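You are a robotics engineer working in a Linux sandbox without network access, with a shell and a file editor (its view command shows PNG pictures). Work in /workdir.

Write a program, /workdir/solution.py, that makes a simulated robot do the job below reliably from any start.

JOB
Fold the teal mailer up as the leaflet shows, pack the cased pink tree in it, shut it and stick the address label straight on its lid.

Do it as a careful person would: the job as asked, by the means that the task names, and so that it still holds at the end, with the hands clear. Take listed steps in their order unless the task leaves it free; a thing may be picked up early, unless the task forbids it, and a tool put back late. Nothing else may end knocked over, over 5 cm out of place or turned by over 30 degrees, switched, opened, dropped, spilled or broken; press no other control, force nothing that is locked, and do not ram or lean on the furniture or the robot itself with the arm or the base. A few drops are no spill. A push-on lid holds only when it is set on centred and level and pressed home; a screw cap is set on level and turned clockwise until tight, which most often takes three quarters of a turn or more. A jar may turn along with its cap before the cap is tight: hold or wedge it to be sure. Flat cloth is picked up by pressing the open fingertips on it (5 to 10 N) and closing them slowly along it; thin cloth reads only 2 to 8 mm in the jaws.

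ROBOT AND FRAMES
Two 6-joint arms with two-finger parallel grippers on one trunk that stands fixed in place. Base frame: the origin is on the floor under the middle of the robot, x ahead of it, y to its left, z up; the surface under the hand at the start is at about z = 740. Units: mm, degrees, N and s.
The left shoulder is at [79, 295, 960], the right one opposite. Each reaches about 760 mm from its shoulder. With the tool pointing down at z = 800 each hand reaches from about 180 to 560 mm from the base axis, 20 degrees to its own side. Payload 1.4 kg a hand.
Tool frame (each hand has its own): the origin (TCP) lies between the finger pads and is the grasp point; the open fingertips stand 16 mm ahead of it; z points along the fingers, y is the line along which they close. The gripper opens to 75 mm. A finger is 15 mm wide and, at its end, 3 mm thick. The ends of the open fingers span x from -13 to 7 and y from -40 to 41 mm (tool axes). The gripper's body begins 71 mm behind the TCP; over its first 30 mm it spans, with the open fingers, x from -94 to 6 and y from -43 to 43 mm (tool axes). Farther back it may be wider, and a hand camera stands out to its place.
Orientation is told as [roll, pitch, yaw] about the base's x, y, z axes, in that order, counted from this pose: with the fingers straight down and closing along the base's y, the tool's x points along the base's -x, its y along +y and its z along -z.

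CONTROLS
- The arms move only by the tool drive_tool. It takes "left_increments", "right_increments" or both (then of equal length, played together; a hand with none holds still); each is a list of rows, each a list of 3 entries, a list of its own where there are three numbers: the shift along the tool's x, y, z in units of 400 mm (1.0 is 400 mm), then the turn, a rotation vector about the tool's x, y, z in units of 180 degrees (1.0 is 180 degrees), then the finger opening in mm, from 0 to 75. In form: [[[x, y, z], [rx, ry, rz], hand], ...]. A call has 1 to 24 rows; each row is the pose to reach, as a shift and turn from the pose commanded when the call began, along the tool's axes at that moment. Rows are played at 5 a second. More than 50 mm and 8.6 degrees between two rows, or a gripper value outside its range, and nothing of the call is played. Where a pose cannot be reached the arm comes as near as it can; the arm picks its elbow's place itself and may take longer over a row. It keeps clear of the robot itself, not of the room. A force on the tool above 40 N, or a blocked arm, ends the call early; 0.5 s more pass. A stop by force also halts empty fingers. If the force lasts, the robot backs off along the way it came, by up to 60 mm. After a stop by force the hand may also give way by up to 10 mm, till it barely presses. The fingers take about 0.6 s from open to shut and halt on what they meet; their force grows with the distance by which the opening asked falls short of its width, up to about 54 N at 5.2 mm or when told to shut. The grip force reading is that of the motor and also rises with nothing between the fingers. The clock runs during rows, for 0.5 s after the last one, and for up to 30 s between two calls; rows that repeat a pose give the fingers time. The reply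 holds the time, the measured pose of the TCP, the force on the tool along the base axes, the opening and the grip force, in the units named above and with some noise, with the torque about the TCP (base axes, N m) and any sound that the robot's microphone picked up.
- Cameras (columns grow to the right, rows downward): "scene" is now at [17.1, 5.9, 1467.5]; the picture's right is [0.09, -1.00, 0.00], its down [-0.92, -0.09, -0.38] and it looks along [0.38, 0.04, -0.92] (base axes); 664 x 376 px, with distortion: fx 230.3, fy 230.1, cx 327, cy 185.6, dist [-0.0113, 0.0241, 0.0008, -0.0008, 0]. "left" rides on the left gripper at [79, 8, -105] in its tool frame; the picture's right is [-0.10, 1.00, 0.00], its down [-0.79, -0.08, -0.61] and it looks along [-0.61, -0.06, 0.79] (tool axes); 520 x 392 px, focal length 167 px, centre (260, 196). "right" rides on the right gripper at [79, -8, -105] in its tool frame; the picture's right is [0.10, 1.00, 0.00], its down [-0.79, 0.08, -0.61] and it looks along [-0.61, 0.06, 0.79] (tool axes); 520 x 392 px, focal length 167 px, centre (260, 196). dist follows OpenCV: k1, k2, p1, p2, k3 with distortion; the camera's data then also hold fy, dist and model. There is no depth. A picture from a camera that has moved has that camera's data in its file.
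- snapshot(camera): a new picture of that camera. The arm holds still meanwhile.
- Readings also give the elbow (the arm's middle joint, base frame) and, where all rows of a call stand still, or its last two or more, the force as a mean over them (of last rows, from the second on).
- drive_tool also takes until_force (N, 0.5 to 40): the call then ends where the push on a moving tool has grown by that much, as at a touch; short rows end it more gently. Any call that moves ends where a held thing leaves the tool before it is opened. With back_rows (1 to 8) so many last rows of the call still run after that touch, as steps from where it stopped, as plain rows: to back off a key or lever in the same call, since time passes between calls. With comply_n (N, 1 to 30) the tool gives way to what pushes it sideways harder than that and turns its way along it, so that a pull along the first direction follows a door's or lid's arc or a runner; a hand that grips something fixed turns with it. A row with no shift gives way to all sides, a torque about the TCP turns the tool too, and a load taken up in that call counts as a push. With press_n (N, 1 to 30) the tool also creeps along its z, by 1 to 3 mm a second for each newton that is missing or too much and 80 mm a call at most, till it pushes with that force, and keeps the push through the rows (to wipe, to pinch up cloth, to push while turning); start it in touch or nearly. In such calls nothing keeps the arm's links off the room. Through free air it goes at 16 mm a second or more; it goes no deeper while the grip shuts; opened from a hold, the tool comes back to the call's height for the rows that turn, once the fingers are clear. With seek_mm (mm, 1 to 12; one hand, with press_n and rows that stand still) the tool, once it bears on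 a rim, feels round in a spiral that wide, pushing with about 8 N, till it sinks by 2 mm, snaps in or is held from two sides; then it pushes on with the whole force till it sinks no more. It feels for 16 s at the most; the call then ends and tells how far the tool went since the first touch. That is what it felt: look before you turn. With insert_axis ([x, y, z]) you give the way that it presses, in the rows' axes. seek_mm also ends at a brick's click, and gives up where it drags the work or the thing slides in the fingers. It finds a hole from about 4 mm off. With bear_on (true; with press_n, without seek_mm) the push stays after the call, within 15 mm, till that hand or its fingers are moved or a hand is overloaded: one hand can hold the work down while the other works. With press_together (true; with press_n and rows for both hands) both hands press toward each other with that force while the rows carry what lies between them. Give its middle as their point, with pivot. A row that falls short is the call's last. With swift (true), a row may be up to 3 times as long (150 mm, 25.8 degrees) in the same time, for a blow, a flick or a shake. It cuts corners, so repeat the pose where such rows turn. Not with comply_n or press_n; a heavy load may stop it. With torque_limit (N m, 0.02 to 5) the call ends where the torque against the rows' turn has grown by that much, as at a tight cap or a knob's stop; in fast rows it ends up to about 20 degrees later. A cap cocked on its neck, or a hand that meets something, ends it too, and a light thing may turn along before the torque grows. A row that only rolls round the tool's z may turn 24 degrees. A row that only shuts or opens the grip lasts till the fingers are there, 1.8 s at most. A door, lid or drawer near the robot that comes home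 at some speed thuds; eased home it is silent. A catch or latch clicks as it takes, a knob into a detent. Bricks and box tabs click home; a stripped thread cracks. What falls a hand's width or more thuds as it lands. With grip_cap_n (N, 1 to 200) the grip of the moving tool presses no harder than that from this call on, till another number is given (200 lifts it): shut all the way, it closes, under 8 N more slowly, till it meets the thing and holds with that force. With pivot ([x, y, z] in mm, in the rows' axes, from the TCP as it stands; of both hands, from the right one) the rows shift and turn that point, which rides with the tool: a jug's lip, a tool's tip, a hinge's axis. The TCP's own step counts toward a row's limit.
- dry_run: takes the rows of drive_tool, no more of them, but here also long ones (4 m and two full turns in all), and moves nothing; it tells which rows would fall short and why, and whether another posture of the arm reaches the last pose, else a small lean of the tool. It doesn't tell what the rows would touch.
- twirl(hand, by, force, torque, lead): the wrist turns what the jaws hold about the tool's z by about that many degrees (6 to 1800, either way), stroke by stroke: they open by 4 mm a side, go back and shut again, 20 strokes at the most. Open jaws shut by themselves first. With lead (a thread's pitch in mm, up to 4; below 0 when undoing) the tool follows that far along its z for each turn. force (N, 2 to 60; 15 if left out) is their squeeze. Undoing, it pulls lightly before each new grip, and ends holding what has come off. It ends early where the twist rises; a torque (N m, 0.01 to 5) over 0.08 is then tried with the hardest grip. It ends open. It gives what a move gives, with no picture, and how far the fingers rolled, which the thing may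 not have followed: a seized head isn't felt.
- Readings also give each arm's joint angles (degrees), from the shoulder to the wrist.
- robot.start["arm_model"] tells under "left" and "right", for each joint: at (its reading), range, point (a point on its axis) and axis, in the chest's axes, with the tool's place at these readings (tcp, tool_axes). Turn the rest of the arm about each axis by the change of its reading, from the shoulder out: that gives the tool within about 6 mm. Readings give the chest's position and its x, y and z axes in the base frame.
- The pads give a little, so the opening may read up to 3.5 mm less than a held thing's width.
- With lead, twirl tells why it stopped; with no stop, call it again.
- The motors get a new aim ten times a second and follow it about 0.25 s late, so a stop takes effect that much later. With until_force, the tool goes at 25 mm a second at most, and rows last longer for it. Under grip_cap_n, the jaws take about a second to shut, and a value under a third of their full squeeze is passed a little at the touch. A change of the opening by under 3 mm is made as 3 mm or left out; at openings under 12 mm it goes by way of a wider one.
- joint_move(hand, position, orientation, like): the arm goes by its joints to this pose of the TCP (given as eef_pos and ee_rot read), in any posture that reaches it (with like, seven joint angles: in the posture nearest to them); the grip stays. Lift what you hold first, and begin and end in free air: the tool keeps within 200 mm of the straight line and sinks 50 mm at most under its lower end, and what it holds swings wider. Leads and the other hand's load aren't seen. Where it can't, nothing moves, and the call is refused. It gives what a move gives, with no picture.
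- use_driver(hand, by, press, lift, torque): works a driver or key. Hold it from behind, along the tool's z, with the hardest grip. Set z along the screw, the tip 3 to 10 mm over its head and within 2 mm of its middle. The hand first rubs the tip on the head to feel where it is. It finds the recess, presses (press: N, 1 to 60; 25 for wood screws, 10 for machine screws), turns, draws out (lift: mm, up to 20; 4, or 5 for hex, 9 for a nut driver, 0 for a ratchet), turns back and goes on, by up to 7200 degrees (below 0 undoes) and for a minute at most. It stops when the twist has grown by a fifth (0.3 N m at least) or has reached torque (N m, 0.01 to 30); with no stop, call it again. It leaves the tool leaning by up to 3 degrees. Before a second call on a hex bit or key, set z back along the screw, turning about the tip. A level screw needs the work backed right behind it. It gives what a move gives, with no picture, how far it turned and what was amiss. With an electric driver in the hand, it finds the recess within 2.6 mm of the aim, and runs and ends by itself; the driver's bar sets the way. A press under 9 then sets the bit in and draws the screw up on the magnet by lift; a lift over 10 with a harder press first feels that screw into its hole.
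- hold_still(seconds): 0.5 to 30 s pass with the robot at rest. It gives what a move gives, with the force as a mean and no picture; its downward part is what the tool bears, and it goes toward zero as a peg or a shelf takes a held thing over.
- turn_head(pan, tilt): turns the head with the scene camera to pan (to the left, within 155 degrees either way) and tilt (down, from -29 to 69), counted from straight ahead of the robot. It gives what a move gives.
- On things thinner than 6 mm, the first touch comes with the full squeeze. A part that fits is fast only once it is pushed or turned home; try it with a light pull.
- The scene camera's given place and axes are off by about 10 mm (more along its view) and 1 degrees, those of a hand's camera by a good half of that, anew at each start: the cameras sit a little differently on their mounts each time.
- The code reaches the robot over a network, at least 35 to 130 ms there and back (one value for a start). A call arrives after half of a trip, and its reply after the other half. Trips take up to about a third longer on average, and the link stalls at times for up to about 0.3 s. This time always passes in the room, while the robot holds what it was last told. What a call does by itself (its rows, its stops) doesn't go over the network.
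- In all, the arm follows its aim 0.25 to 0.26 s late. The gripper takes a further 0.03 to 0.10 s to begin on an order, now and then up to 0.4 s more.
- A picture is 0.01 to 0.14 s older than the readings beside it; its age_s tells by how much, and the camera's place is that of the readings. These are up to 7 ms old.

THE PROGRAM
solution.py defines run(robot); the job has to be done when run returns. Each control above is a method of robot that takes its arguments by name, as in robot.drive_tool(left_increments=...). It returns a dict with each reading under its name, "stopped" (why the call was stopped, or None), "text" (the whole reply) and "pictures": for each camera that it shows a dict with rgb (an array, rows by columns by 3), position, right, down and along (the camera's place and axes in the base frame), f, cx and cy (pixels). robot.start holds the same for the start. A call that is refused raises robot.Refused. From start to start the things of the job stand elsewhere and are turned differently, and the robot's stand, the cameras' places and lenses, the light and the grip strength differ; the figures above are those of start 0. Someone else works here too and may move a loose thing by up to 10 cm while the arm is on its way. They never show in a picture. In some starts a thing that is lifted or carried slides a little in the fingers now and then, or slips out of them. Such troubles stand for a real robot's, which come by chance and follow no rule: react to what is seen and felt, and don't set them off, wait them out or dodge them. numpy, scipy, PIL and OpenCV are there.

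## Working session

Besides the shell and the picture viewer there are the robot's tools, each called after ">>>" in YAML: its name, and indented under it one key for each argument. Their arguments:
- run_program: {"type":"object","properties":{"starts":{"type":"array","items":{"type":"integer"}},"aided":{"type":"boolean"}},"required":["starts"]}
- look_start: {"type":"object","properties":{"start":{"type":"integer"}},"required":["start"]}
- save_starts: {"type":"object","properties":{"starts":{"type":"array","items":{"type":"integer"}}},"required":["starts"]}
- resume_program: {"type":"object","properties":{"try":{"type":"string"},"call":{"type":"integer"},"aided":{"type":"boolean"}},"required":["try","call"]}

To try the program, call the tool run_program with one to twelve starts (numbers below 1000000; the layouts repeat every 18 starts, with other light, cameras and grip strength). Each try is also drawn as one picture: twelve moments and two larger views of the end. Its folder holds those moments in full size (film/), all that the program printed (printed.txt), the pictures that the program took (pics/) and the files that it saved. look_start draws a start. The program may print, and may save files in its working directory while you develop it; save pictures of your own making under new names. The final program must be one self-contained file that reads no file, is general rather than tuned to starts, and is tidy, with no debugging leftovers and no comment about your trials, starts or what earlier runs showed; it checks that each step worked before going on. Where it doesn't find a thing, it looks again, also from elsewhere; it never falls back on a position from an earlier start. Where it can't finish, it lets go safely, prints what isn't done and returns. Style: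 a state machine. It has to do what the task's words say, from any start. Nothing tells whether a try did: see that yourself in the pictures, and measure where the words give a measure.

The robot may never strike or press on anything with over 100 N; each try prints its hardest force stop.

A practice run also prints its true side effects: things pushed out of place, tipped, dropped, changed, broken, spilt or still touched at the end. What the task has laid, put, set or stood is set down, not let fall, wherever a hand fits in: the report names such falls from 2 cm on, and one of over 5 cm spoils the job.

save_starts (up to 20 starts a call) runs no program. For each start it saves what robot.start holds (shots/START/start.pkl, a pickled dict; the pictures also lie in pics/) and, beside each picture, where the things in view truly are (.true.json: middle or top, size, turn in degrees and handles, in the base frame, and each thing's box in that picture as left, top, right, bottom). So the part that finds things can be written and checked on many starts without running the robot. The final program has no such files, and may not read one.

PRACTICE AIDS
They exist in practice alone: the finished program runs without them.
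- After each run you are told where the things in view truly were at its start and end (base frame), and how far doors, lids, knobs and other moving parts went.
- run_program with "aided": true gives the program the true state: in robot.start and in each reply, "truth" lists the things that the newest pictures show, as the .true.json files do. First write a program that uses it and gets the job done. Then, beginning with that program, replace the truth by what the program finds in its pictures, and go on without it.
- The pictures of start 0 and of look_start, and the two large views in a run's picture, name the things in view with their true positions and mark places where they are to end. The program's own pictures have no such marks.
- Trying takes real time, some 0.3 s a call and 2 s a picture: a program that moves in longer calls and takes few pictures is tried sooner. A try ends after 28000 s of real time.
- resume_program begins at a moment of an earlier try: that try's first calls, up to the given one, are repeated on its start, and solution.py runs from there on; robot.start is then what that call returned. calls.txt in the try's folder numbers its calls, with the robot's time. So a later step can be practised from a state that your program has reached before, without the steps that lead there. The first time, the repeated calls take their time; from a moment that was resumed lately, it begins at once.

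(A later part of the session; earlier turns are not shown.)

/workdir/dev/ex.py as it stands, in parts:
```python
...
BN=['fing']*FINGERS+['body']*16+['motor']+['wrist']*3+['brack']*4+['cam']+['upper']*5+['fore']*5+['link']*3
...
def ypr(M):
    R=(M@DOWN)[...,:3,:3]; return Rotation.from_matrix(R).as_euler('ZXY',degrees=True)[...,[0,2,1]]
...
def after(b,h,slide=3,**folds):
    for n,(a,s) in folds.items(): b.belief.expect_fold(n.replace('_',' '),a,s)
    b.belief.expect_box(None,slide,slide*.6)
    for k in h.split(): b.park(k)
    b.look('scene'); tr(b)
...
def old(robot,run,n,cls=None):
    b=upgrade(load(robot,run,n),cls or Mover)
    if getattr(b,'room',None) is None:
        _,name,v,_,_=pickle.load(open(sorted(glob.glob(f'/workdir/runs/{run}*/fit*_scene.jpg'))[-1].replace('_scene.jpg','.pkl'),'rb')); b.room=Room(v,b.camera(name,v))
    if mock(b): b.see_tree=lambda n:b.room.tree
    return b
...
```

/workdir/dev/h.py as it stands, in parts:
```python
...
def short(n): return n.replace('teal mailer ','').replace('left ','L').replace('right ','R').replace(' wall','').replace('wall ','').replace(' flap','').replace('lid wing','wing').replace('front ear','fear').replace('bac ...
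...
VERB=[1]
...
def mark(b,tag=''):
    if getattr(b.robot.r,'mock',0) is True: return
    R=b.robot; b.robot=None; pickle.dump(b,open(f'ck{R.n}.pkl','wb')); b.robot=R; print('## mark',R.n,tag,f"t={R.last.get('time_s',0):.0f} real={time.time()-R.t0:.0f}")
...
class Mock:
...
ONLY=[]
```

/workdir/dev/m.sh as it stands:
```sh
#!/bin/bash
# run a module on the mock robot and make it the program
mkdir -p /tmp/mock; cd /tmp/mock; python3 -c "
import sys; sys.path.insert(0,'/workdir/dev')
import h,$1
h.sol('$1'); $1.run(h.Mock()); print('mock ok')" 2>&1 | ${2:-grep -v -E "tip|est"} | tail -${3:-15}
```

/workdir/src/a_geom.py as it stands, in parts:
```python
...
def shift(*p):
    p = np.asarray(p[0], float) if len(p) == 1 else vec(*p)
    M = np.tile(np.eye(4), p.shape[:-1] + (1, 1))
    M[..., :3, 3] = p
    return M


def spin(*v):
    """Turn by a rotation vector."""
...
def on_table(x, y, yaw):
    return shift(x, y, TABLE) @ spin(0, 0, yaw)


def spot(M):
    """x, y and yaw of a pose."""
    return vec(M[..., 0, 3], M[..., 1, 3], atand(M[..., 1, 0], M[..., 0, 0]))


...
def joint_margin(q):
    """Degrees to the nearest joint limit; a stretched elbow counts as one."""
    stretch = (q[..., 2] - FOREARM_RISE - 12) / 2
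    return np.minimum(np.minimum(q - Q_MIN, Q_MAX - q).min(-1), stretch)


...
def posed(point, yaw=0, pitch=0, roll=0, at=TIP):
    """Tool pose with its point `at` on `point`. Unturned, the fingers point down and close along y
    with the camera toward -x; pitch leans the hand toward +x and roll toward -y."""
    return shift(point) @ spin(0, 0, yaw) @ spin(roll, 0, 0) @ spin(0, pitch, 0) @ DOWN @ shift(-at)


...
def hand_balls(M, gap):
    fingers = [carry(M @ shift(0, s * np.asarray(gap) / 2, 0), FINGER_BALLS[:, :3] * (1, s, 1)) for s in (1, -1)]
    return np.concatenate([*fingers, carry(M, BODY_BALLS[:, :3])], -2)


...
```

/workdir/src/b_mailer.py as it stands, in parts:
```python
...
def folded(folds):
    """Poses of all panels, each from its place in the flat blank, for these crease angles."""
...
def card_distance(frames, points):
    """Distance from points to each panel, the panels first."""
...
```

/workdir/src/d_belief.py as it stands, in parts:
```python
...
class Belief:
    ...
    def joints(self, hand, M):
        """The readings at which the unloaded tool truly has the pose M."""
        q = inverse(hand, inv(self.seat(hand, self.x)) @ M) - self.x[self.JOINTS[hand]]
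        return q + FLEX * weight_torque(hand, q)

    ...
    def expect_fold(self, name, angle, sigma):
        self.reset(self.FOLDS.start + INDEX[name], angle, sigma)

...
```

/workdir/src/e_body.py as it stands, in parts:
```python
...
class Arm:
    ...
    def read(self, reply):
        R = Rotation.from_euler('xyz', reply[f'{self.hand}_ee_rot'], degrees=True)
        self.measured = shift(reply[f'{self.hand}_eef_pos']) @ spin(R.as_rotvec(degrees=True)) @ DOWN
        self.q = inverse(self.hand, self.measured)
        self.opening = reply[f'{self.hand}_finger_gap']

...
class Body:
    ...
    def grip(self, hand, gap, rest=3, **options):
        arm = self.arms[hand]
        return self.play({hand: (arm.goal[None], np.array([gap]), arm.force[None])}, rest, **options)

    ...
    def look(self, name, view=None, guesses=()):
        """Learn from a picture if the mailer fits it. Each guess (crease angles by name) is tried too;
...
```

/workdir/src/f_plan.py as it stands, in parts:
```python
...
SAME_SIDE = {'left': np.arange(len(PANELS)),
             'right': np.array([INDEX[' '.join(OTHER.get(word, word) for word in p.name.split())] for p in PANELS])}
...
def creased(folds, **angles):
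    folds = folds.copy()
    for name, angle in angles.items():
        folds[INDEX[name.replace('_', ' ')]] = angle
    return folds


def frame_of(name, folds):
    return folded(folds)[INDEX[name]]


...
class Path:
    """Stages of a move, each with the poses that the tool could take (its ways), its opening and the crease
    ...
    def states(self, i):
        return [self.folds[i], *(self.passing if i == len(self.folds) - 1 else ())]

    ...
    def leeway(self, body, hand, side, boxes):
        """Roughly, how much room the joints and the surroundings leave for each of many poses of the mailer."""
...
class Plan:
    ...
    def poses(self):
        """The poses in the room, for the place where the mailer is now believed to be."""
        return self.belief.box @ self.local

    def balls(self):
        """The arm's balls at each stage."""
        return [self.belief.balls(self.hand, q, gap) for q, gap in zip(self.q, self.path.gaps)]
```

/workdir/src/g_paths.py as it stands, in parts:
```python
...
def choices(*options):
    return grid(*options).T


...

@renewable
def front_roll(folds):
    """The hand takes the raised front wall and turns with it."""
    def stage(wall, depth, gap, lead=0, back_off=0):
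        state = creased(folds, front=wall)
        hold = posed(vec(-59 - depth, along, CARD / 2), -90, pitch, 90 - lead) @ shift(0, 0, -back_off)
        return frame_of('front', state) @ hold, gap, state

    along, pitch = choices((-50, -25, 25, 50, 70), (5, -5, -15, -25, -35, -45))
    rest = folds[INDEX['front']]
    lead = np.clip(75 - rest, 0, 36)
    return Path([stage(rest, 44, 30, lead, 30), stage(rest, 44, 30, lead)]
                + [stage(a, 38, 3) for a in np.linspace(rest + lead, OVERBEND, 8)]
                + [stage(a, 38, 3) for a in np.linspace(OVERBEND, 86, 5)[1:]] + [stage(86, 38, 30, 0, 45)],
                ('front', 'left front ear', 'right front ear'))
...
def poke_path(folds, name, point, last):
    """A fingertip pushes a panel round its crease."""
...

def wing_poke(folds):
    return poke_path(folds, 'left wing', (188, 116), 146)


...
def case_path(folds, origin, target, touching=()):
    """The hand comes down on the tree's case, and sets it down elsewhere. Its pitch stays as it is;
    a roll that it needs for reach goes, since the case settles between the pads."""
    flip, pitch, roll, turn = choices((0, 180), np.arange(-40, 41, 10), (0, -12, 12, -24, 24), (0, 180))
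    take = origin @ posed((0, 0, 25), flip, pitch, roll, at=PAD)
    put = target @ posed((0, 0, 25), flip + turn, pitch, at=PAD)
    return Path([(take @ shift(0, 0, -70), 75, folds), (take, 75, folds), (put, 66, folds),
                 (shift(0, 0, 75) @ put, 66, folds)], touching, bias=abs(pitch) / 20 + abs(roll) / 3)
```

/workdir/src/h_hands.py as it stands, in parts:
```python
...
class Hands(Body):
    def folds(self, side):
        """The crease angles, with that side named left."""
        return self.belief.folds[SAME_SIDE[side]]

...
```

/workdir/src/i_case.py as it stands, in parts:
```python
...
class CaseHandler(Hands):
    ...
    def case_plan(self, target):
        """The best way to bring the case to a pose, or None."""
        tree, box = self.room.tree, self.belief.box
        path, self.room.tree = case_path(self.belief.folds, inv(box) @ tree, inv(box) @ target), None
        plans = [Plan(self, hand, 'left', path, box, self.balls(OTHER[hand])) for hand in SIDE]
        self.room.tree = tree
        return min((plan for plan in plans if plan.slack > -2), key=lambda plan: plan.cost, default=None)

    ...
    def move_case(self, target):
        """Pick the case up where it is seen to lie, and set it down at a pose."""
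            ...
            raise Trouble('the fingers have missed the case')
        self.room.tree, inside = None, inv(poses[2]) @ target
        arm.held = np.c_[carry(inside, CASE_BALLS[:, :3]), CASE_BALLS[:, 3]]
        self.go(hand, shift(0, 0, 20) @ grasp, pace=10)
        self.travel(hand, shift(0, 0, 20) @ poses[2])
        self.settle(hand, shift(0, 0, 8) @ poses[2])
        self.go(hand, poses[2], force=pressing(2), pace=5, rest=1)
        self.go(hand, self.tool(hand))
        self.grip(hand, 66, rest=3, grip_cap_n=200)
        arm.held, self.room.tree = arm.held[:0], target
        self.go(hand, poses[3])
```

View /workdir/w/z0.png

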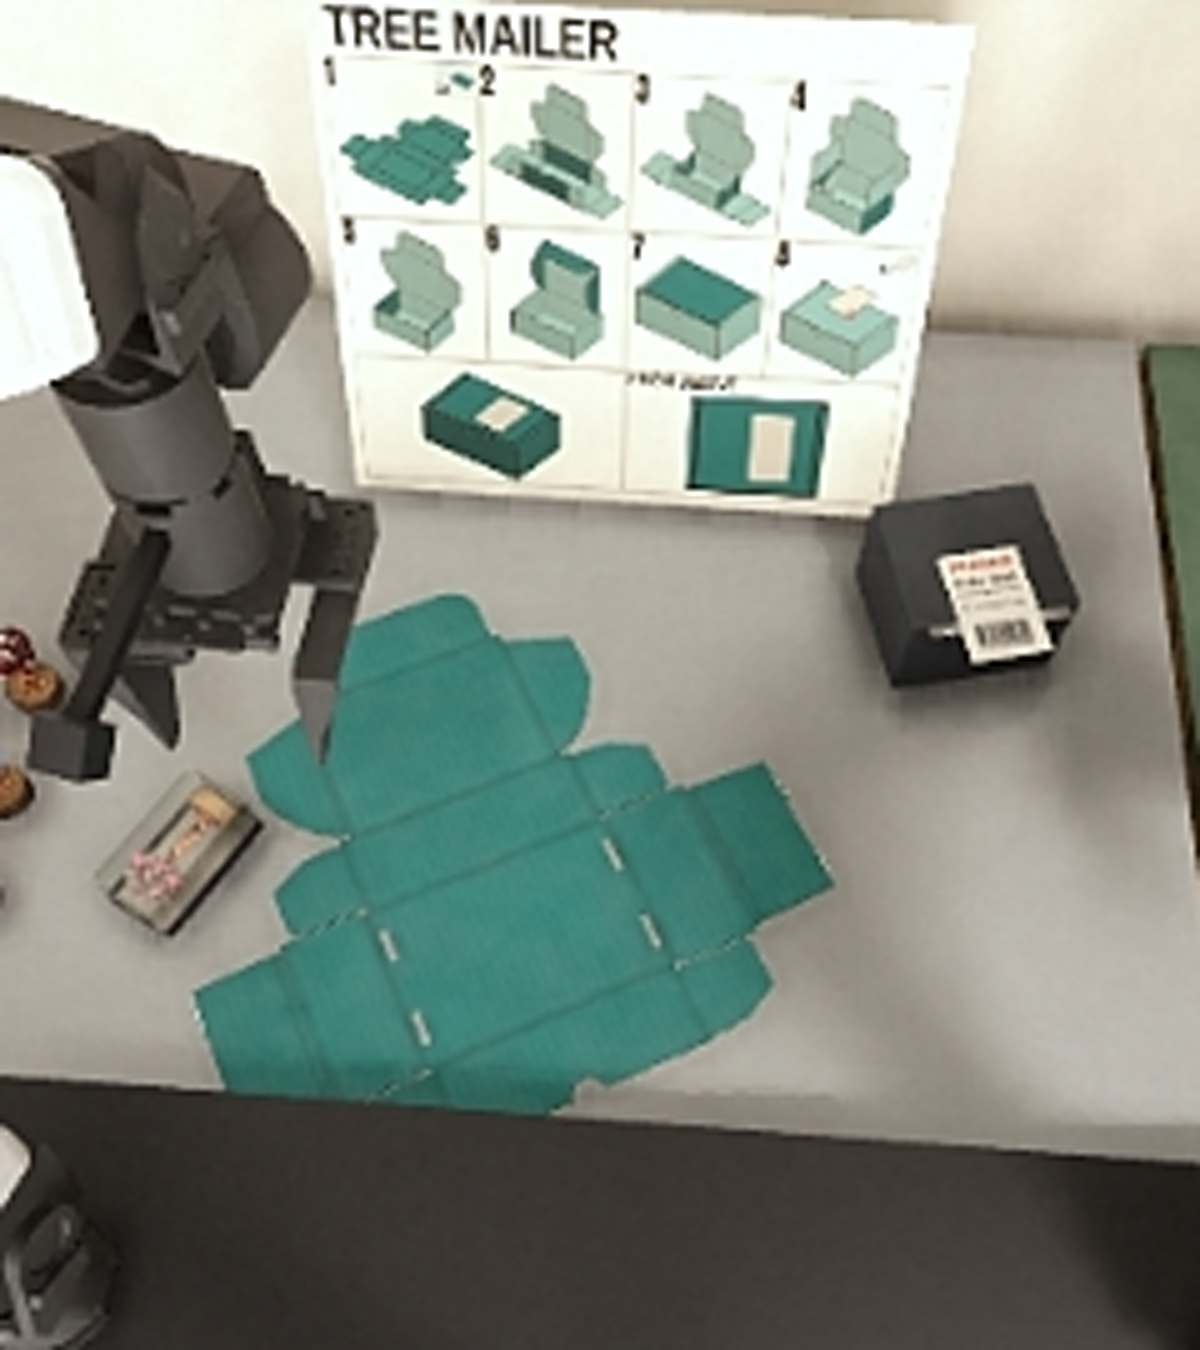

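```bash
cd /workdir; cat src/dd_room.py src/c_sight.py
```

```text
from functools import cached_property
from scipy import ndimage
from d_belief import *

# ---------------------------------------------------------------------------
# The other things on the table
# ---------------------------------------------------------------------------

CASE = np.array([100.0, 52.0, 41.0])
LABEL, LABEL_HEIGHT = np.array([86.0, 56.0]), 75.0


def grid(*axes):
    return vec(*[g.ravel() for g in np.meshgrid(*axes, indexing='ij')])


def outline(half_x, half_y, z, count=8):
    t = np.linspace(-0.9, 0.9, count)
    return np.vstack([grid(t * half_x, (-half_y, half_y), [z]), grid((-half_x, half_x), t * half_y, [z])])


class Tints:
    """Maps of how much each pixel of a picture has of a quality."""

    def __init__(self, view):
        self.view = view
        self.red, self.green, self.blue = np.moveaxis(view.rgb / np.maximum(view.light, 25)[..., None], 2, 0)

    @cached_property
    def pink(self):
        return np.clip(np.minimum(4 * (self.red - self.green), 8 * (self.blue - self.green) + 0.8), 0, 1)

    @cached_property
    def brown(self):
        return np.clip(np.minimum(3 * (self.red - self.blue) - 0.3, 8 * (self.green - self.blue)), 0, 1)

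    @cached_property
    def teal(self):
        return np.clip(4 * (np.minimum(self.green, self.blue) - self.red) - 0.4, 0, 1)

    @cached_property
    def gaudy(self):
        """Coloured, but neither teal nor green."""
        return np.clip(5 * (np.maximum(self.red, self.blue - 0.2) - np.minimum(self.green, self.blue)) - 0.8, 0, 1)

    @cached_property
    def bright(self):
        """The logarithm of the brightness; teal does not count as dark."""
        return np.log(self.view.light + 1.5 * np.maximum(self.view.teal - 8, 0) + 10)

    @cached_property
    def line(self):
        """Darker than both its sides."""
        around = cv2.morphologyEx(self.view.light, cv2.MORPH_CLOSE, np.ones((7, 7), np.uint8))
        return np.clip(2 * (1 - self.view.light / np.maximum(around, 20)), 0, 1)


class Pattern:
    """How a thing looks: parts of (tint, weight, points in its frame), and the score that makes it sure."""

    def __init__(self, enough, *parts):
        self.enough, self.parts = enough, parts

    def score(self, tints, camera, poses):
        total = 0
        for tint, weight, points in self.parts:
            pixels = tints.view.project(camera, carry(poses, points))
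            values = ndimage.map_coordinates(getattr(tints, tint), pixels.T[::-1], order=1, mode='nearest')
            total = total + weight * values.mean(0) - (~tints.view.shows(pixels, 0)).mean(-1) * 0.3
        return total

    def find(self, tints, camera, spots, step=(8, 8, 10)):
        """The best pose on the table near any of the spots (x, y, yaw), or None."""
        if not len(spots):
            return None
        scores = np.concatenate([self.score(tints, camera, on_table(*part.T))
                                 for part in np.array_split(spots, 1 + len(spots) // 5000)])
        best = spots[np.argsort(scores)[-12:]]
        around = grid(*3 * [(0, -1, 1)]) * step
        for scale in np.repeat((0.5, 0.25, 0.12, 0.05), 3):
            tries = best[:, None] + scale * around
            scores = self.score(tints, camera, on_table(*tries.reshape(-1, 3).T)).reshape(len(best), -1)
            best = tries[np.arange(len(best)), scores.argmax(1)]
        self.last = scores.max()
        return on_table(*best[scores.max(1).argmax()]) if scores.max() > self.enough else None


def label_edges(reach):
    return [('bright', 0.5, outline(*(LABEL / 2 - reach), LABEL_HEIGHT)),
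            ('bright', -0.5, outline(*(LABEL / 2 + reach), LABEL_HEIGHT))]


TREE = Pattern(1.0, ('pink', 0.8, grid((14, 24, 34), (-10, 0, 10), [24])),
               ('brown', 0.8, grid((-37, -31), (-10, 0, 10), [22])), ('line', 1.2, outline(48.5, 24.5, 3, 12)),
               ('gaudy', -1.5, outline(62, 40, 20)), ('gaudy', -0.7, grid((-15, -5), (-14, 14), [22])))
FEEDER = Pattern(0.6, *label_edges(4), ('bright', 0.5, grid((-30, 0, 30), (-15, 15), [LABEL_HEIGHT])),
                 ('bright', -0.25, grid((58, 88), (-45, 0, 45), [LABEL_HEIGHT])),
                 ('bright', -0.25, grid((0, 30), (-45, 45), [LABEL_HEIGHT])),
                 ('teal', -1, outline(55, 40, LABEL_HEIGHT)))
LEAFLET = Pattern(0.6, ('bright', 1, grid([5], np.linspace(-200, 200, 21), [3])),
                  ('bright', -1, grid([-6], np.linspace(-200, 200, 21), [0])),
                  ('teal', 0.4, grid((30, 40), (90, 105, 120), [45])),
                  ('teal', 0.4, grid((25, 45), (-65, -85, -140), [45])),
                  ('teal', -2, grid((-5, 5), np.linspace(-200, 200, 21), [3])),
                  ('teal', -1, grid((30, 40), (-190, -20, 20, 190), [45])))


def block(pose, low, high):
    """The planes that bound a box."""
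    return np.c_[np.vstack([np.eye(3), -np.eye(3)]), np.r_[-np.array(high), low]] @ inv(pose)


def find_tree(view, camera):
    tints, cells = Tints(view), grid(np.arange(150, 800, 7.0), np.arange(-450, 560, 7.0), [TABLE + 24])
    pixels = view.project(camera, cells)
    seen = view.shows(pixels) & (apply(inv(camera), cells)[:, 2] > 20)
    crowns = cells[seen & (sample(cv2.blur(tints.pink, (5, 5)), pixels[None])[0] > 0.3), None]
    yaws = np.arange(0, 360, 10)
    return TREE.find(tints, camera, vec(crowns[..., 0] - 24 * cosd(yaws), crowns[..., 1] - 24 * sind(yaws),
                                        yaws).reshape(-1, 3))


class Room:
    """What stands on the table, from a picture of the scene. Things that were not found are None."""

    CELL = 4.0

    def __init__(self, view, camera):
        tints = Tints(view)
        self.tree = find_tree(view, camera)
        self.feeder = FEEDER.find(tints, camera, grid(np.arange(220, 760, 10.0), np.arange(-520, 520, 10.0),
                                                      np.arange(-60, 61, 15)))
        self.leaflet = LEAFLET.find(tints, camera, grid(np.arange(520, 860, 6.0), np.arange(-240, 241, 20.0),
                                                        np.arange(-30, 31, 2)), (6, 20, 2))
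        xs, ys = np.arange(0, 900, self.CELL), np.arange(-800, 800, self.CELL)
        cells = grid(xs, ys, [TABLE]).reshape(len(xs), len(ys), 3)
        brown, teal, gaudy = (top_view(view, camera, image, cells)[0] for image in (tints.brown, tints.teal, tints.gaudy))
        middle = (abs(cells[..., 1]) < 300) & (teal < 0.3)
        floor = ((brown > 0.3) & middle).sum(1) > 0.6 * middle.sum(1)
        self.edge = max([185.0, *xs[floor & (xs < 450)]])
        clutter = (gaudy > 0.3) & (cells[..., 0] > self.edge + 8) & (cells[..., 0] < 760)
        if self.tree is not None:
            clutter &= (abs(apply(inv(self.tree), cells)[..., :2]) > CASE[:2] / 2 + 22).any(-1)
        low = ndimage.binary_opening(ndimage.binary_closing(clutter, np.ones((2, 2))), np.ones((5, 5)))
        tall = ndimage.binary_opening(clutter & (brown > 0.3), np.ones((16, 12)))
        self.clutter = [(self.CELL * ndimage.distance_transform_edt(~mask) - 4, TABLE + height)
                        for mask, height in ((low, 68), (tall, 220)) if mask.any()]

    def obstacles(self, points, tree=True):
        """Distance of points from the things on the table."""
        bodies = []
        if self.feeder is not None:
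            bodies += [block(self.feeder, (-22, -60, 0), (102, 60, 77)), block(self.feeder, (-45, -30, 68), (0, 30, 77))]
        if self.leaflet is not None:
            bodies.append(block(self.leaflet @ spin(0, 33, 0), (-3, -230, -99), (300, 230, 420)))
        if tree and self.tree is not None:
            bodies.append(block(self.tree, (-52, -28, 0), (52, 28, 42)))
        result = np.full(points.shape[:-1], 999.0)
        for planes in bodies:
            result = np.minimum(result, (points @ planes[:, :3].T + planes[:, 3]).max(-1))
        for field, top in self.clutter:
            i, j = np.moveaxis(np.clip(np.rint((points[..., :2] + (0, 800)) / self.CELL).astype(int), 0,
                                       np.array(field.shape) - 1), -1, 0)
            result = np.minimum(result, np.hypot(np.maximum(field[i, j], 0), np.maximum(points[..., 2] - top, 0)))
        return result

    def distance(self, points):
        return np.minimum(self.obstacles(points), points[..., 2] - TABLE)
from scipy.optimize import least_squares
from b_mailer import *

# ---------------------------------------------------------------------------
# Pictures
# ---------------------------------------------------------------------------


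class View:
    """A picture with its lens, the pose given for its camera, and its colours balanced."""

    def __init__(self, picture):
        self.given = shift(picture['position'])
        self.given[:3, :3] = np.c_[picture['right'], picture['down'], picture['along']]
        self.focal = np.array([picture['f'], picture.get('fy', picture['f'])])
        self.centre = np.array([picture['cx'], picture['cy']])
        self.lens = picture.get('dist', (0, 0, 0, 0, 0))
        rgb = np.asarray(picture['rgb'], np.float32)
        self.size = np.array(rgb.shape[1::-1])
        top, spread = rgb.max(2), np.ptp(rgb, axis=2)
        grey = rgb[(spread < 0.3 * top) & (top > 70) & (top < 240)]
        if len(grey) > 2000:
            rgb = rgb / np.median(grey / grey.mean(1, keepdims=True), 0)
        self.rgb, self.light = rgb, rgb.mean(2)
        self.teal = rgb[..., 1:].mean(2) - rgb[..., 0]

    def project(self, camera, points):
        p = apply(inv(camera), points)
        x, y = np.moveaxis(p[..., :2] / np.maximum(p[..., 2:], 1e-3), -1, 0)
        k1, k2, p1, p2, k3 = self.lens
        r = np.minimum(x * x + y * y, 4)
        k = 1 + k1 * r + k2 * r * r + k3 * r ** 3
        return self.centre + self.focal * vec(x * k + 2 * p1 * x * y + p2 * (r + 2 * x * x),
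                                              y * k + 2 * p2 * x * y + p1 * (r + 2 * y * y))

    def shows(self, pixels, border=3):
        return ((pixels > border) & (pixels < self.size - 1 - border)).all(-1)

    def across(self, camera, points, tangents, outward):
        """Pixels of points on a rim, and the rim's outward normals in the picture."""
        u = self.project(camera, points)
        t = unit(self.project(camera, points + 0.1 * tangents) - u)
        n = vec(t[:, 1], -t[:, 0])
        scale = 10 * ((self.project(camera, points + 0.1 * outward) - u) * n).sum(1)
        return u, n * np.sign(scale)[:, None], np.maximum(abs(scale), 1e-3)


def sample(image, pixels):
    pixels = np.clip(pixels, -1e4, 1e4).astype(np.float32)
    return cv2.remap(image, pixels[..., 0], pixels[..., 1], cv2.INTER_LINEAR, borderMode=cv2.BORDER_REPLICATE)


def profiles(image, pixels, normals, offsets):
    """The image along each normal, smoothed along the rim."""
    line = pixels[:, None] + normals[:, None] * offsets[:, None]
    side = vec(-normals[:, 1], normals[:, 0])[:, None]
    return sum(sample(image, line + k * side) for k in (-1, 0, 1)) / 3


def fall(profile):
    """How much a profile of half-pixel steps drops at each of them."""
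    drop = np.zeros_like(profile)
    drop[:, 2:-2] = (profile[:, :-4] + profile[:, 1:-3] - profile[:, 3:-1] - profile[:, 4:]) / 2
    return drop


def peak(values, best, offsets):
    rows, best = np.arange(len(best)), best.clip(1, len(offsets) - 2)
    a, b, c = (values[rows, best + k] for k in (-1, 0, 1))
    return offsets[best] + np.clip(0.25 * (a - c) / np.minimum(a - 2 * b + c, -1e-6), -0.5, 0.5)


# ---------------------------------------------------------------------------
# Where a hand's camera sits, from the outline of its fingers
# ---------------------------------------------------------------------------

FINGER_BACK = np.array([(-53, 23), (-44, 19.5), (-32, 14.7), (-20, 9.7), (-10, 6), (-2, 4.8), (5, 3.6),
                        (12, 2.4), (16, 1.7)]).T
FINGER_SLOPE = np.array([(-32, -43.6), (-20, -35.5), (-10, -29.5), (0, -23), (8, -17.1), (14, -10.6)]).T


def finger_outline(gap):
    """Points on the fingers' outline as the camera sees it, with tangents and outward directions."""
    rows, half = [], 0.52 * gap
    for s in (1, -1):
        for z in np.arange(14, -50, -2.0):
            below, here, above = np.interp([z - 0.5, z, z + 0.5], *FINGER_BACK)
            rows.append([(6 + (16 - z) / 64, s * (half + here), z), (0, s * (below - above), -1), (0, s, 0)])
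        rows += 6 * [[(6, s * (half + 0.85), 16), (0, 1, 0), (0, 0, 1)]]
        if gap > 60:
            rows += [[(np.interp(z, *FINGER_SLOPE), s * half, z), (-1, 0, -1), (-1, 0, 0)]
                     for z in np.arange(10, -30, -2.0)]
            rows += [[(x, s * (half + 23), -62), (1, 0, 0), (0, 0, -1)] for x in np.arange(4, -15, -2.0)]
    return np.array(rows, float).transpose(1, 0, 2)


def fit_mount(nominal, shots):
    """The camera's true pose on the tool, and the share of the outline that agrees with it."""
    def attempt(d):
        for reach in (12, 8, 5, 3, 2, 2):
            offsets, found = np.arange(-reach - 2, reach + 2.1, 0.5), []
            for view, gap in shots:
                points, tangents, outward = finger_outline(gap)
                u, n, _ = view.across(nominal @ nudge(d), points, tangents, outward)
                rise = -fall(profiles(view.light, u, n, offsets))
                edge = u + n * peak(rise, rise.argmax(1), offsets)[:, None]
                found.append((view, points, edge, n, rise.max(1) > 20))

            def misses(d):
                return np.concatenate([np.where(seen, ((view.project(nominal @ nudge(d), p) - edge) * n).sum(1), 9)
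                                       for view, p, edge, n, seen in found])

            d = least_squares(lambda d: np.r_[misses(d), d[3:] / 0.4], d, loss='cauchy',
                              f_scale=max(0.3, reach / 8), max_nfev=12).x
        return np.mean(abs(misses(d)) < 0.7), nominal @ nudge(d)

    share, mount = max((attempt(np.array([0, 0, z, 0, 0, 0.0])) for z in (-12, 0, 12)), key=lambda a: a[0])
    return mount, share


# ---------------------------------------------------------------------------
# Fitting the mailer's rims to a picture
# ---------------------------------------------------------------------------

def ray_entry(planes, eye, rays):
    """Where rays enter a convex body, in ray lengths (inf for a miss), and by which plane."""
    slope = rays @ planes[:, :3].T
    t = -(planes[:, 3] + planes[:, :3] @ eye) / np.where(slope == 0, 1e-12, slope)
    inward, leave = np.where(slope < 0, t, -np.inf), np.where(slope >= 0, t, np.inf).min(1)
    enter = inward.max(1)
    return np.where((enter < leave) & (leave > 0), enter, np.inf), inward.argmax(1)


def first_card(frames, eye, points):
    """Along rays through points: distance (1 at the point), the panel met, and if by a face."""
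    depth, which, face = np.full(len(points), np.inf), np.full(len(points), -1), np.zeros(len(points), bool)
    for i, (panel, M) in enumerate(zip(PANELS, frames)):
        t, plane = ray_entry(panel.planes, apply(inv(M), eye), (points - eye) @ M[:3, :3])
        nearer = t < depth
        depth[nearer], which[nearer], face[nearer] = t[nearer], i, plane[nearer] < 2
    return depth, which, face


def behind_balls(eye, points, centres, radii):
    rays, offsets = unit(points - eye), centres - eye
    outside = norm(offsets) > radii + 8
    offsets, radii = offsets[outside], radii[outside]
    along = rays @ offsets.T
    return ((along > 0) & (along < norm(points - eye)[:, None] + radii)
            & (norm(offsets) ** 2 - along ** 2 < (radii + 2) ** 2)).any(1)


class Rims:
    """The rims of teal faces that a camera, posed in the mailer's frame, ought to show."""

    def __init__(self, view, camera, folds, balls):
        self.view, self.camera, self.frames = view, camera, folded(folds)
        eye = camera[:3, 3]
        height = (apply(inv(self.frames), eye)[:, 2] - CARD / 2)[RIM_PANEL]
        M = self.frames[RIM_PANEL]
        points = apply(M, RIM + vec(0, 0, CARD * (height > 0)))
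        outward = np.einsum('nij,nj->ni', M[:, :3, :3], RIM_NORMAL)
        u, n, scale = view.across(camera, points, np.cross(M[:, :3, 2], outward), outward)
        k = np.flatnonzero(view.shows(u) & (apply(inv(camera), points)[:, 2] > 20) & (scale > 0.16)
                           & (abs(height) > 0.12 * norm(points - eye)))
        k = k[~behind_balls(eye, points[k], *balls)]
        step = outward[k] / scale[k, None]
        _, inner, inner_face = first_card(self.frames, eye, points[k] - 2.2 * step)
        depth, _, outer_face = first_card(self.frames, eye, points[k] + 1.1 * step)
        k = k[(inner == RIM_PANEL[k]) & inner_face & (~outer_face | RIM_IN_SLOT[k] & (scale[k] > 0.5))
              & (depth > 0.97)]
        self.points, self.pixels, self.normals, self.panel = points[k], u[k], n[k], RIM_PANEL[k]

    def jacobian(self, about):
        """Pixels that each sample moves outward as the camera is nudged and the creases turn."""
        slope = vec(*[100 * ((self.view.project(self.camera, self.points + 0.01 * e) - self.pixels)
                             * self.normals).sum(1) for e in np.eye(3)])
        J = np.c_[-slope, -np.radians(np.cross(self.points - about, slope)), np.zeros((len(slope), len(PANELS)))]
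        for i, (panel, M) in enumerate(zip(PANELS, self.frames)):
            moment = np.cross(self.points - apply(M, panel.pivot), slope)
            J[:, 6 + i] = np.radians(moment @ (M[:3, :3] @ panel.axis)) * RIDES_ON[self.panel, i]
        return J

    def search(self, reach):
        """Offsets to the nearest clear step from teal to something else, and where there is one."""
        offsets = np.arange(-np.ceil(reach.max()) - 4, np.ceil(reach.max()) + 4.1, 0.5)
        teal, light = (profiles(image, self.pixels, self.normals, offsets)
                       for image in (self.view.teal, self.view.light))
        drop, inside = fall(teal), np.roll(teal, 4, 1)
        outside = np.minimum(np.roll(teal, -2, 1), np.roll(teal, -4, 1))
        step = ((drop >= np.roll(drop, 1, 1)) & (drop > np.roll(drop, -1, 1)) & (drop > 0.15 * inside)
                & (inside > np.maximum(0.4 * np.roll(light, 4, 1), 8)) & (outside < 0.62 * inside)
                & (abs(offsets) <= reach[:, None]))
        score = step * np.minimum(2 * drop / np.maximum(inside, 1), 1) * np.exp(-1.4 * (offsets / reach[:, None]) ** 2)
        return peak(drop, score.argmax(1), offsets), score.max(1) > 0


class Fit:
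    """The change of the camera's pose and of the crease angles that best explains a picture."""

    def __init__(self, view, camera, folds, prior, about, hiders, rounds=9):
        self.change, self.spread, self.share = np.zeros(len(prior)), prior, 0.0
        self.rims, self.agrees = None, np.zeros(0, bool)
        change, doubt, known = np.zeros(len(prior)), prior, inv(prior)
        for _ in range(rounds):
            moved = nudge(change, about)
            rims = Rims(view, moved @ camera, folds + change[6:], hiders(moved))
            if len(rims.panel) < 10:
                return
            J = rims.jacobian(about + change[:3])
            reach = np.clip(2.5 * np.sqrt(np.einsum('ni,ij,nj->n', J, doubt, J)), 2, 45)
            offset, found = rims.search(reach)
            step = np.zeros(len(prior))
            for narrow in (0.6, 0.36, 0.24, 0.15, 0.12, 0.12):
                width = np.maximum(reach * narrow, 0.6)
                weight = found / (1 + ((offset - J @ step) / width) ** 2) ** 2 / (4 * width ** 2)
                information = (J.T * weight) @ J + known
                step = np.linalg.solve(information, (J.T * weight) @ offset - known @ change)
            change = change + step
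            doubt = 3 * inv(information) + 0.3 * doubt
        self.change, self.spread, self.rims = change, inv(information), rims
        self.agrees = found & (abs(offset - J @ step) < 1.2)
        self.share = self.agrees.mean()

    def support(self, name):
        """How many rim samples of a panel agree with the picture, and how many ought to."""
        own = self.rims.panel == INDEX[name] if self.rims else np.zeros(0, bool)
        return int(self.agrees[own].sum()), int(own.sum())


def top_view(view, camera, image, cells, height=TABLE):
    """An image laid flat on a level plane, and where the picture covers it."""
    pixels = view.project(camera, vec(cells[..., 0], cells[..., 1], height))
    return sample(image, pixels), view.shows(pixels, 1)


def find_blank(view, camera, hidden):
    """Pose of the flat blank: its outline is tried at every place and turn on a top view."""
    cell = 5.0
    cells = vec(*np.meshgrid(np.arange(-150, 1000, cell), np.arange(-650, 650, cell), indexing='ij'))
    share, covered = top_view(view, camera, view.teal / np.maximum(view.light, 20), cells)
    unseen = ~covered | hidden(vec(cells[..., 0], cells[..., 1], TABLE).reshape(-1, 3)).reshape(covered.shape)
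    evidence = np.where(unseen, 0, np.where(share > 0.4, 1, -1)).astype(np.float32)
    best = (-np.inf, None)
    for yaw in range(-180, 180, 2):
        stencil = np.zeros((131, 131), np.uint8)
        for panel in PANELS:
            corners = carry(spin(0, 0, yaw), panel.corners)[:, 1::-1] / cell + 65
            cv2.fillConvexPoly(stencil, np.rint(16 * corners).astype(np.int32), 1, shift=4)
        stencil = 2.0 * stencil - cv2.dilate(stencil, np.ones((7, 7), np.uint8))
        score = cv2.matchTemplate(evidence, stencil.astype(np.float32), cv2.TM_CCORR) / abs(stencil).sum()
        i, j = np.unravel_index(score.argmax(), score.shape)
        best = max(best, (score[i, j], on_table(*cells[i + 65, j + 65], yaw)), key=lambda b: b[0])
    return best
```

```bash
cd /workdir; cat > dev/x13.py <<'E'
from ex import *
def pin(b):
    B=b.belief; B.expect_fold('bottom',0,.01)
    for s in SIDE:
        for n,a in (('outer',89.6),('top',80),('inner',100),('front ear',89.5),('back ear',89.5)): B.expect_fold(f'{s} {n}',a,.3)
def run(robot):
    b=old(robot,'072',831); VERB[0]=1; B=b.belief; pin(b); ONLY[:]='front back lid tuck Lwing Rwing'.split()
    print(spot(b.room.tree)); b.look('scene')
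    T=B.box@shift(4,0,CARD)@spin(0,0,90)
    pl=b.case_plan(T); print(pl and (pl.hand,pl.slack,ypr(pl.local).round().tolist()))
    b.move_case(T); b.room.tree=None; after(b,'left',1); print(getattr(b.robot,'truth',{}).get('cased pink tree')); mark(b,'packed')
E
dev/m.sh x13 "grep -v est" 12
```

```text
Traceback (most recent call last):
  File "<string>", line 4, in <module>
    h.sol('x13'); x13.run(h.Mock()); print('mock ok')
                  ~~~~~~~^^^^^^^^^^
  File "/workdir/dev/x13.py", line 11, in run
    b.move_case(T); b.room.tree=None; after(b,'left',1); print(getattr(b.robot,'truth',{}).get('cased pink tree')); mark(b,'packed')
    ~~~~~~~~~~~^^^
  File "/workdir/src/i_case.py", line 42, in move_case
    raise Trouble('no hand can move the case')
e_body.Trouble: no hand can move the case
[643. 340.   0.]
None
```

```bash
cd /workdir; cat > dev/t33.py <<'E'
from x13 import *
b=old(Mock(),'072',831); B=b.belief; pin(b); print(B.folds)
T=B.box@shift(4,0,CARD)@spin(0,0,90); box=B.box; tree=b.room.tree
p=case_path(B.folds,inv(box)@tree,inv(box)@T); print(p.slack[0].reshape(2,9,5,2)[:,:,0].round().reshape(2,-1))
b.room.tree=None
why(b,'left',p,box,b.balls('right'),[k for k in range(180) if (k//2)%5==0 and 1<(k//10)%9<7])
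E
cd dev; python3 t33.py
```

```text
[  0.   86.1  87.4  -1.3   1.   89.5  89.5  89.6  80.  100.    0.2  89.5  89.5  89.6  80.  100.   -0.7]
[[ -4.  -4.  -4.  -4.  -4.  -4.  -3.  -3.  -3.  -3.  -4.  -4. -10. -10. -16. -16. -21. -21.]
 [ -4.  -4.  -4.  -4.  -4.  -4.  -3.  -3.  -3.  -3.  -4.  -4. -10. -10. -16. -16. -21. -21.]]
  way 20 1:J3=9 2:J6=138 3:J6=138
  way 21 1:J3=9 2:link-tuck-34
  way 30 0:J3=-28 1:J3=-30 2:J6=134 3:J6=134
  way 31 0:J3=-28 1:J3=-30 2:link-tuck-33
  way 40 0:J3=-77 1:J3=-69 2:J6=131 3:J6=131
  way 41 0:J3=-77 1:J3=-69 2:link-lid-19
  way 50 0:J3=-124 1:J3=-106 2:J6=129 3:J6=129
  way 51 0:J3=-124 1:J3=-106 2:link-Rwing-18
  way 60 0:J3=-168 1:J3=-141 2:J6=127 3:J6=127
  way 61 0:J3=-168 1:J3=-141 2:J4=96 3:J4=104
  way 110 0:J3=-104 1:J3=-75 2:link-tuck-34
  way 111 0:J3=-104 1:J3=-75 2:J6=138 3:J6=138
  way 120 0:J3=-56 1:J6=173 2:link-tuck-33
  way 121 0:J3=-56 1:J6=173 2:J6=134 3:J6=134
  way 130 0:J6=173 1:J6=173 2:link-lid-19
  way 131 0:J6=173 1:J6=173 2:J6=131 3:J6=131
  way 140 0:J6=173 1:J6=173 2:link-Rwing-18
  way 141 0:J6=173 1:J6=173 2:J6=129 3:J6=129
  way 150 0:J6=172 1:J6=173 2:J4=96 3:J4=104
  way 151 0:J6=172 1:J6=173 2:J6=127 3:J6=127
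```

```bash
cd /workdir; cat >> dev/ex.py <<'E'
def tight(p,w):
    for i in range(len(p.poses)):
        c=hand_balls(p.poses[i,w],p.gaps[i]); card=np.min([card_distance(folded(s),c) for s in p.states(i)],0); card[[INDEX[n] for n in p.touching],:FINGERS]=99
        sp=np.vstack([card,c[:,2]])-(RADII+ROOM_NEEDED)[:HAND_BALLS]; k,j=np.unravel_index(sp.argmin(),sp.shape)
        if sp.min()<1: print(f" {i}:{BN[j]}{j}-{short(PANELS[k].name) if k<len(PANELS) else 'table'}{sp.min():.0f}",end='')
    print()
def table(b,p,h='left',s='left',xs=(320,360,400,440,480),ys=(-100,-50,0,50,100),yaws=(-45,-30,-15,0,15,30,45,60,90)):
    for yaw in yaws: print(h,f'{yaw:4}',*[' '.join(f"{l:2.0f}" if l>-.5 else ' .' for l in p.leeway(b,h,s,on_table(x,np.array(ys),yaw)))+' |' for x in xs])
E
cat > dev/t33.py <<'E'
from x13 import *
b=old(Mock(),'072',831); B=b.belief; pin(b)
T=B.box@shift(4,0,CARD)@spin(0,0,90); box=B.box; tree=b.room.tree
p=case_path(B.folds,inv(box)@tree,inv(box)@T)
for w in (0,10,20,30,40,50): tight(p,w)
E
cd dev; python3 t33.py
```

```text
 2:fing32-lid-4 3:fing32-lid1
 2:fing32-lid-4
 2:fing32-lid-4
 2:fing32-lid-3
 2:fing35-lid-3
 2:fing35-lid-4
```

```bash
cd /workdir; python3 - <<'E'
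import re
s=open('src/g_paths.py').read()
s=s.replace("(put, 66, folds),\n                 (shift(0, 0, 75) @ put, 66, folds)]","(put, 63, folds),\n                 (shift(0, 0, 75) @ put, 63, folds)]")
s=s.replace('''def wing_poke(folds):''','''@renewable
def wing_hold(folds, passing=()):
    """The hand takes the lid by a flat wing, clear of the tuck flap's way."""
    along, flip, slant = choices((160, 175, 190), (1, -1), (35, 45, 55, 65, 75))
    take = frame_of('lid', folds) @ posed(vec(along, 70 + (along > 170) * 9, CARD / 2), -90 * flip, -slant * flip, -90 * flip)
    return Path([(take @ shift(0, 0, -80), 34, folds), (take, 34, folds), (take, 3, folds)], ('lid', 'left wing'),
                bias=along / 30, press=4, passing=passing, contact=PAD)


def tuck_poke(folds, along=-25):
    return poke_path(folds, 'tuck', (270, along), 170)


def wing_poke(folds):''')
open('src/g_paths.py','w').write(s)
s=open('src/i_case.py').read()
s=s.replace("self.grip(hand, 66, rest=3","self.grip(hand, 63, rest=3")
open('src/i_case.py','w').write(s)
E
cat > dev/t33.py <<'E'
from x13 import *
b=old(Mock(),'072',831); B=b.belief; pin(b); F=creased(B.folds,lid=0,tuck=0,left_wing=0,right_wing=0); b.room.tree=None
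T=shift(0,0,CARD)@spin(0,0,90)
p=case_path(F,T,T); print('put'); table(b,p)
pk=tuck_poke(F); print('poke',pk.slack.max(1)); table(b,pk,'right','right')
p=wing_hold(F,[f[SAME_SIDE['right']] for f in pk.folds[1::2]]); print('hold',p.slack[0].reshape(6,5).round()); table(b,p)
E
cd dev; python3 t33.py
```

```text
put
left  -45  .  .  .  .  . |  .  .  .  .  . |  .  .  .  .  . |  .  .  .  .  . |  .  .  .  .  . |
left  -30  .  .  .  .  . |  .  .  .  .  . |  .  .  .  .  . |  .  .  .  .  . |  .  .  .  .  . |
left  -15  .  .  .  .  . |  .  .  .  .  . |  .  .  .  .  . |  .  .  .  .  . |  .  .  .  .  . |
left    0  .  .  .  .  . |  .  .  .  .  . |  .  .  .  .  . |  .  .  .  .  . |  .  .  .  .  . |
left   15  .  .  .  .  . |  .  .  .  .  . |  .  .  .  .  . |  .  .  .  .  . |  .  .  .  .  . |
left   30  .  .  .  .  . |  .  .  .  .  . |  .  .  .  .  . |  .  .  .  .  . |  .  .  .  .  . |
left   45  .  .  .  .  . |  .  .  .  .  . |  .  .  .  .  . |  .  .  .  .  . |  .  .  .  .  . |
left   60  .  .  .  .  . |  .  .  .  .  . |  .  .  .  .  . |  .  .  .  .  . |  .  .  .  .  . |
left   90  .  .  .  .  . |  .  .  .  .  . |  .  .  .  .  . |  .  .  .  .  . |  .  .  .  .  . |
poke [18.1  4.1  4.1  4.1  4.1  4.1  4.1  4.1  4.1  4.1  4.1]
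right  -45 38 37 35 32 32 | 37 38 37 35 31 | 33 33 32 29 26 | 27 27 26 23 19 | 20 20 18 15 10 |
right  -30 35 35 35 32 29 | 30 30 29 26 23 | 24 23 22 19 15 | 16 15 13 10  4 |  5  2  .  .  . |
right  -15 30 28 25 22 18 | 24 22 18 14  9 | 16 14  9  1  . |  5  1  .  .  . |  .  .  .  .  . |
right    0 24 22 17 11 -0 | 17 14  8  .  . |  7  1  .  .  . |  .  .  .  .  . |  .  .  .  .  . |
right   15 15 14  8  .  . |  7  3  .  .  . |  .  .  .  .  . |  .  .  .  .  . |  .  .  .  .  . |
right   30  3  1  .  .  . |  .  .  .  .  . |  .  .  .  .  . |  .  .  .  .  . |  .  .  .  .  . |
right   45  .  .  .  .  . |  .  .  .  .  . |  .  .  .  .  . |  .  .  .  .  . |  .  .  .  .  . |
right   60  .  .  .  .  . |  .  .  .  .  . |  .  .  .  .  . |  .  .  .  .  . |  .  .  .  .  . |
right   90 24 23 18  3  . | 27 25 19  4  . | 28 26 18  3  . | 31 27 17  0  . | 32 24 14  .  . |
hold [[-16. -14.  -3.   2.   5.]
 [  2.  -3.   3.   9.  13.]
 [ -7.  -1.  10.  14.  14.]
 [ 13.  13.  11.  18.  22.]
 [ -5.   3.   9.  13.  15.]
 [ 14.  16.  17.  17.  18.]]
left  -45  .  .  .  .  . |  .  .  .  .  . |  .  .  .  .  . |  .  .  .  .  . |  .  .  .  .  . |
left  -30  .  .  .  .  . |  .  .  .  .  . |  .  .  .  .  . |  .  .  .  .  . |  .  .  .  .  . |
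left  -15 23 21 17 13  8 | 18 16 11  6  1 |  8  4  0  .  . |  .  .  .  .  . |  .  .  .  .  . |
left    0 34 34 29 26 21 | 33 31 28 24 18 | 27 27 24 19 13 | 23 21 20 13  6 | 16 14 11  3  . |
left   15 42 44 43 34 23 | 43 39 39 33 24 | 39 37 34 32 24 | 33 35 33 31 25 | 31 29 28 26 22 |
left   30 28 28 27 28 28 | 35 35 36 36 37 | 40 43 44 44 40 | 42 43 42 39 37 | 41 40 40 37 32 |
left   45  7  7  7  7  8 | 18 18 17 17 17 | 34 35 35 34 33 | 39 39 39 39 39 | 42 39 41 43 42 |
left   60  7  7  7  8  8 |  6  7  7  7  7 | 13 12 11 11 10 | 32 31 31 31 30 | 34 34 34 34 35 |
left   90  7  8  8  8  8 |  7  7  7  7  7 |  6  6  7  7  7 |  5  6  6  6  7 | 20 19 19 18 18 |
```

```bash
cd /workdir; cat > dev/t33.py <<'E'
from x13 import *
b=old(Mock(),'072',831); B=b.belief; pin(b); F=creased(B.folds,lid=0,tuck=0,left_wing=0,right_wing=0); b.room.tree=None
T=shift(0,0,CARD)@spin(0,0,90)
p=case_path(F,T,T); print(p.slack[0].reshape(2,9,5,2)[:,:,0].round().reshape(2,-1))
for w in (0,10,20,30,40,50): tight(p,w)
E
cd dev; python3 t33.py
```

```text
[[ -5.  -5.  -5.  -5.  -4.  -4.  -4.  -4.  -4.  -4.  -5.  -5. -10. -10. -16. -16. -21. -21.]
 [ -5.  -5.  -5.  -5.  -4.  -4.  -4.  -4.  -4.  -4.  -5.  -5. -10. -10. -16. -16. -21. -21.]]
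 0:fing32-Rwing-2 1:fing32-lid-5
 0:fing32-lid-2 1:fing32-lid-5
 0:fing32-lid-1 1:fing32-lid-4
 0:fing32-lid-1 1:fing32-lid-4
 0:fing34-lid-1 1:fing34-lid-4
 0:fing35-Lwing-2 1:fing35-lid-5 2:fing17-Linner-2
```

```bash
cd /workdir; cat > dev/t33.py <<'E'
from x13 import *
b=old(Mock(),'072',831); B=b.belief; pin(b); F=creased(B.folds,lid=0,tuck=0,left_wing=0,right_wing=0); tree=b.room.tree; b.room.tree=None
T=shift(0,0,CARD)@spin(0,0,90)
for pitches in ((0,),(-20,),(-30,),(20,)):
    pitch,turn=choices(pitches,(0,180)); put=T@posed((0,0,25),turn,pitch,at=PAD)
    p=Path([(put,63,F),(put,63,F),(shift(0,0,75)@put,63,F)]); print(pitches,p.slack[0]); table(b,p,yaws=(-15,0,15,30,45,60))
flip,pitch,roll=choices((0,180),np.arange(-40,41,10),(0,-12,12,-24,24))
m=joint_margin(B.joints('left',tree@posed((0,0,25),flip,pitch,roll,at=PAD))); print(m.reshape(18,5).round().T)
E
cd dev; python3 t33.py
```

```text
(0,) [1.8 1.8]
left  -15  6 18 26 32 36 |  . 13 22 28 33 |  .  4 16 23 29 |  .  3  8 16 23 |  .  .  6 13 18 |
left    0  4 17 25 31 35 |  . 10 20 27 32 |  .  0 14 21 27 |  .  .  4 14 21 |  .  .  .  3 12 |
left   15  2 16 24 31 34 |  .  9 19 26 31 |  .  . 12 20 26 |  .  .  0 12 19 |  .  .  .  . 10 |
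left   30  1 15 24 30 34 |  .  8 18 25 30 |  .  . 11 19 25 |  .  .  . 11 18 |  .  .  .  .  8 |
left   45  1 15 23 30 30 |  .  8 18 25 30 |  .  . 10 18 24 |  .  .  . 10 17 |  .  .  .  .  6 |
left   60  3 16 23 23 23 |  .  8 18 25 30 |  .  . 10 18 24 |  .  .  .  9 16 |  .  .  .  .  5 |
(-20,) [1.6 1.6]
left  -15 21 28 34 39 41 | 16 23 29 34 37 |  8 17 24 28 32 |  .  8 16 22 26 |  .  .  7 14 18 |
left    0 23 30 35 40 44 | 18 25 31 35 39 | 11 19 26 30 34 |  . 12 19 24 28 |  .  . 10 17 21 |
left   15 24 31 37 41 41 | 19 26 32 37 40 | 13 21 27 32 35 |  3 14 21 26 30 |  .  3 13 19 23 |
left   30 24 31 31 31 31 | 20 27 33 38 41 | 14 22 28 33 37 |  5 15 22 27 31 |  .  6 15 21 25 |
left   45 18 18 18 18 18 | 20 27 33 38 38 | 14 22 28 33 37 |  5 16 23 28 32 |  .  7 16 22 26 |
left   60  8  8  8  8  8 | 19 27 28 28 28 | 13 22 28 33 37 |  4 16 23 28 32 |  .  7 16 22 26 |
(-30,) [1.4 1.4]
left  -15 27 32 37 41 37 | 21 27 32 36 33 | 14 21 27 30 30 |  4 14 20 24 27 |  .  2 11 16 19 |
left    0 29 35 40 42 38 | 25 31 35 39 42 | 19 25 30 34 37 | 11 19 24 28 31 |  . 10 17 21 24 |
left   15 31 37 40 40 33 | 27 33 38 42 43 | 22 28 33 37 40 | 15 22 27 31 34 |  6 15 21 25 28 |
left   30 28 28 28 28 28 | 28 34 39 43 39 | 23 30 35 39 42 | 17 24 30 34 37 |  9 18 23 28 31 |
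left   45 14 14 14 14 14 | 28 34 34 34 34 | 24 30 35 40 43 | 18 25 31 35 38 | 11 19 25 29 33 |
left   60  3  3  3  3  3 | 23 23 23 23 23 | 23 30 35 40 43 | 17 25 31 35 39 | 10 19 25 30 34 |
(20,) [-9.7 -9.7]
left  -15  .  .  .  .  . |  .  .  .  .  . |  .  .  .  .  . |  .  .  .  .  . |  .  .  .  .  . |
left    0  .  .  .  .  . |  .  .  .  .  . |  .  .  .  .  . |  .  .  .  .  . |  .  .  .  .  . |
left   15  .  .  .  .  . |  .  .  .  .  . |  .  .  .  .  . |  .  .  .  .  . |  .  .  .  .  . |
left   30  .  .  .  .  . |  .  .  .  .  . |  .  .  .  .  . |  .  .  .  .  . |  .  .  .  .  . |
left   45  .  .  .  .  . |  .  .  .  .  . |  .  .  .  .  . |  .  .  .  .  . |  .  .  .  .  . |
left   60  .  .  .  .  . |  .  .  .  .  . |  .  .  .  .  . |  .  .  .  .  . |  .  .  .  .  . |
[[  25.   16.   -8.  -32.  -71. -108. -143. -176. -205. -149. -114.  -77.  -55.  -55.  -55.  -55.  -55.  -55.]
 [  24.   14.  -11.  -37.  -76. -113. -147. -179. -208. -148. -113.  -75.  -63.  -58.  -56.  -54.  -52.  -50.]
 [  26.   16.   -7.  -30.  -69. -107. -142. -175. -205. -153. -118.  -82.  -49.  -51.  -53.  -55.  -58.  -63.]
 [  23.   12.  -14.  -44.  -83. -120. -154. -186. -213. -150. -115.  -78.  -57.  -62.  -58.  -53.  -48.  -44.]
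 [  26.   17.   -7.  -30.  -70. -108. -144. -177. -207. -159. -126.  -90.  -52.  -47.  -51.  -56.  -63.  -57.]]
```

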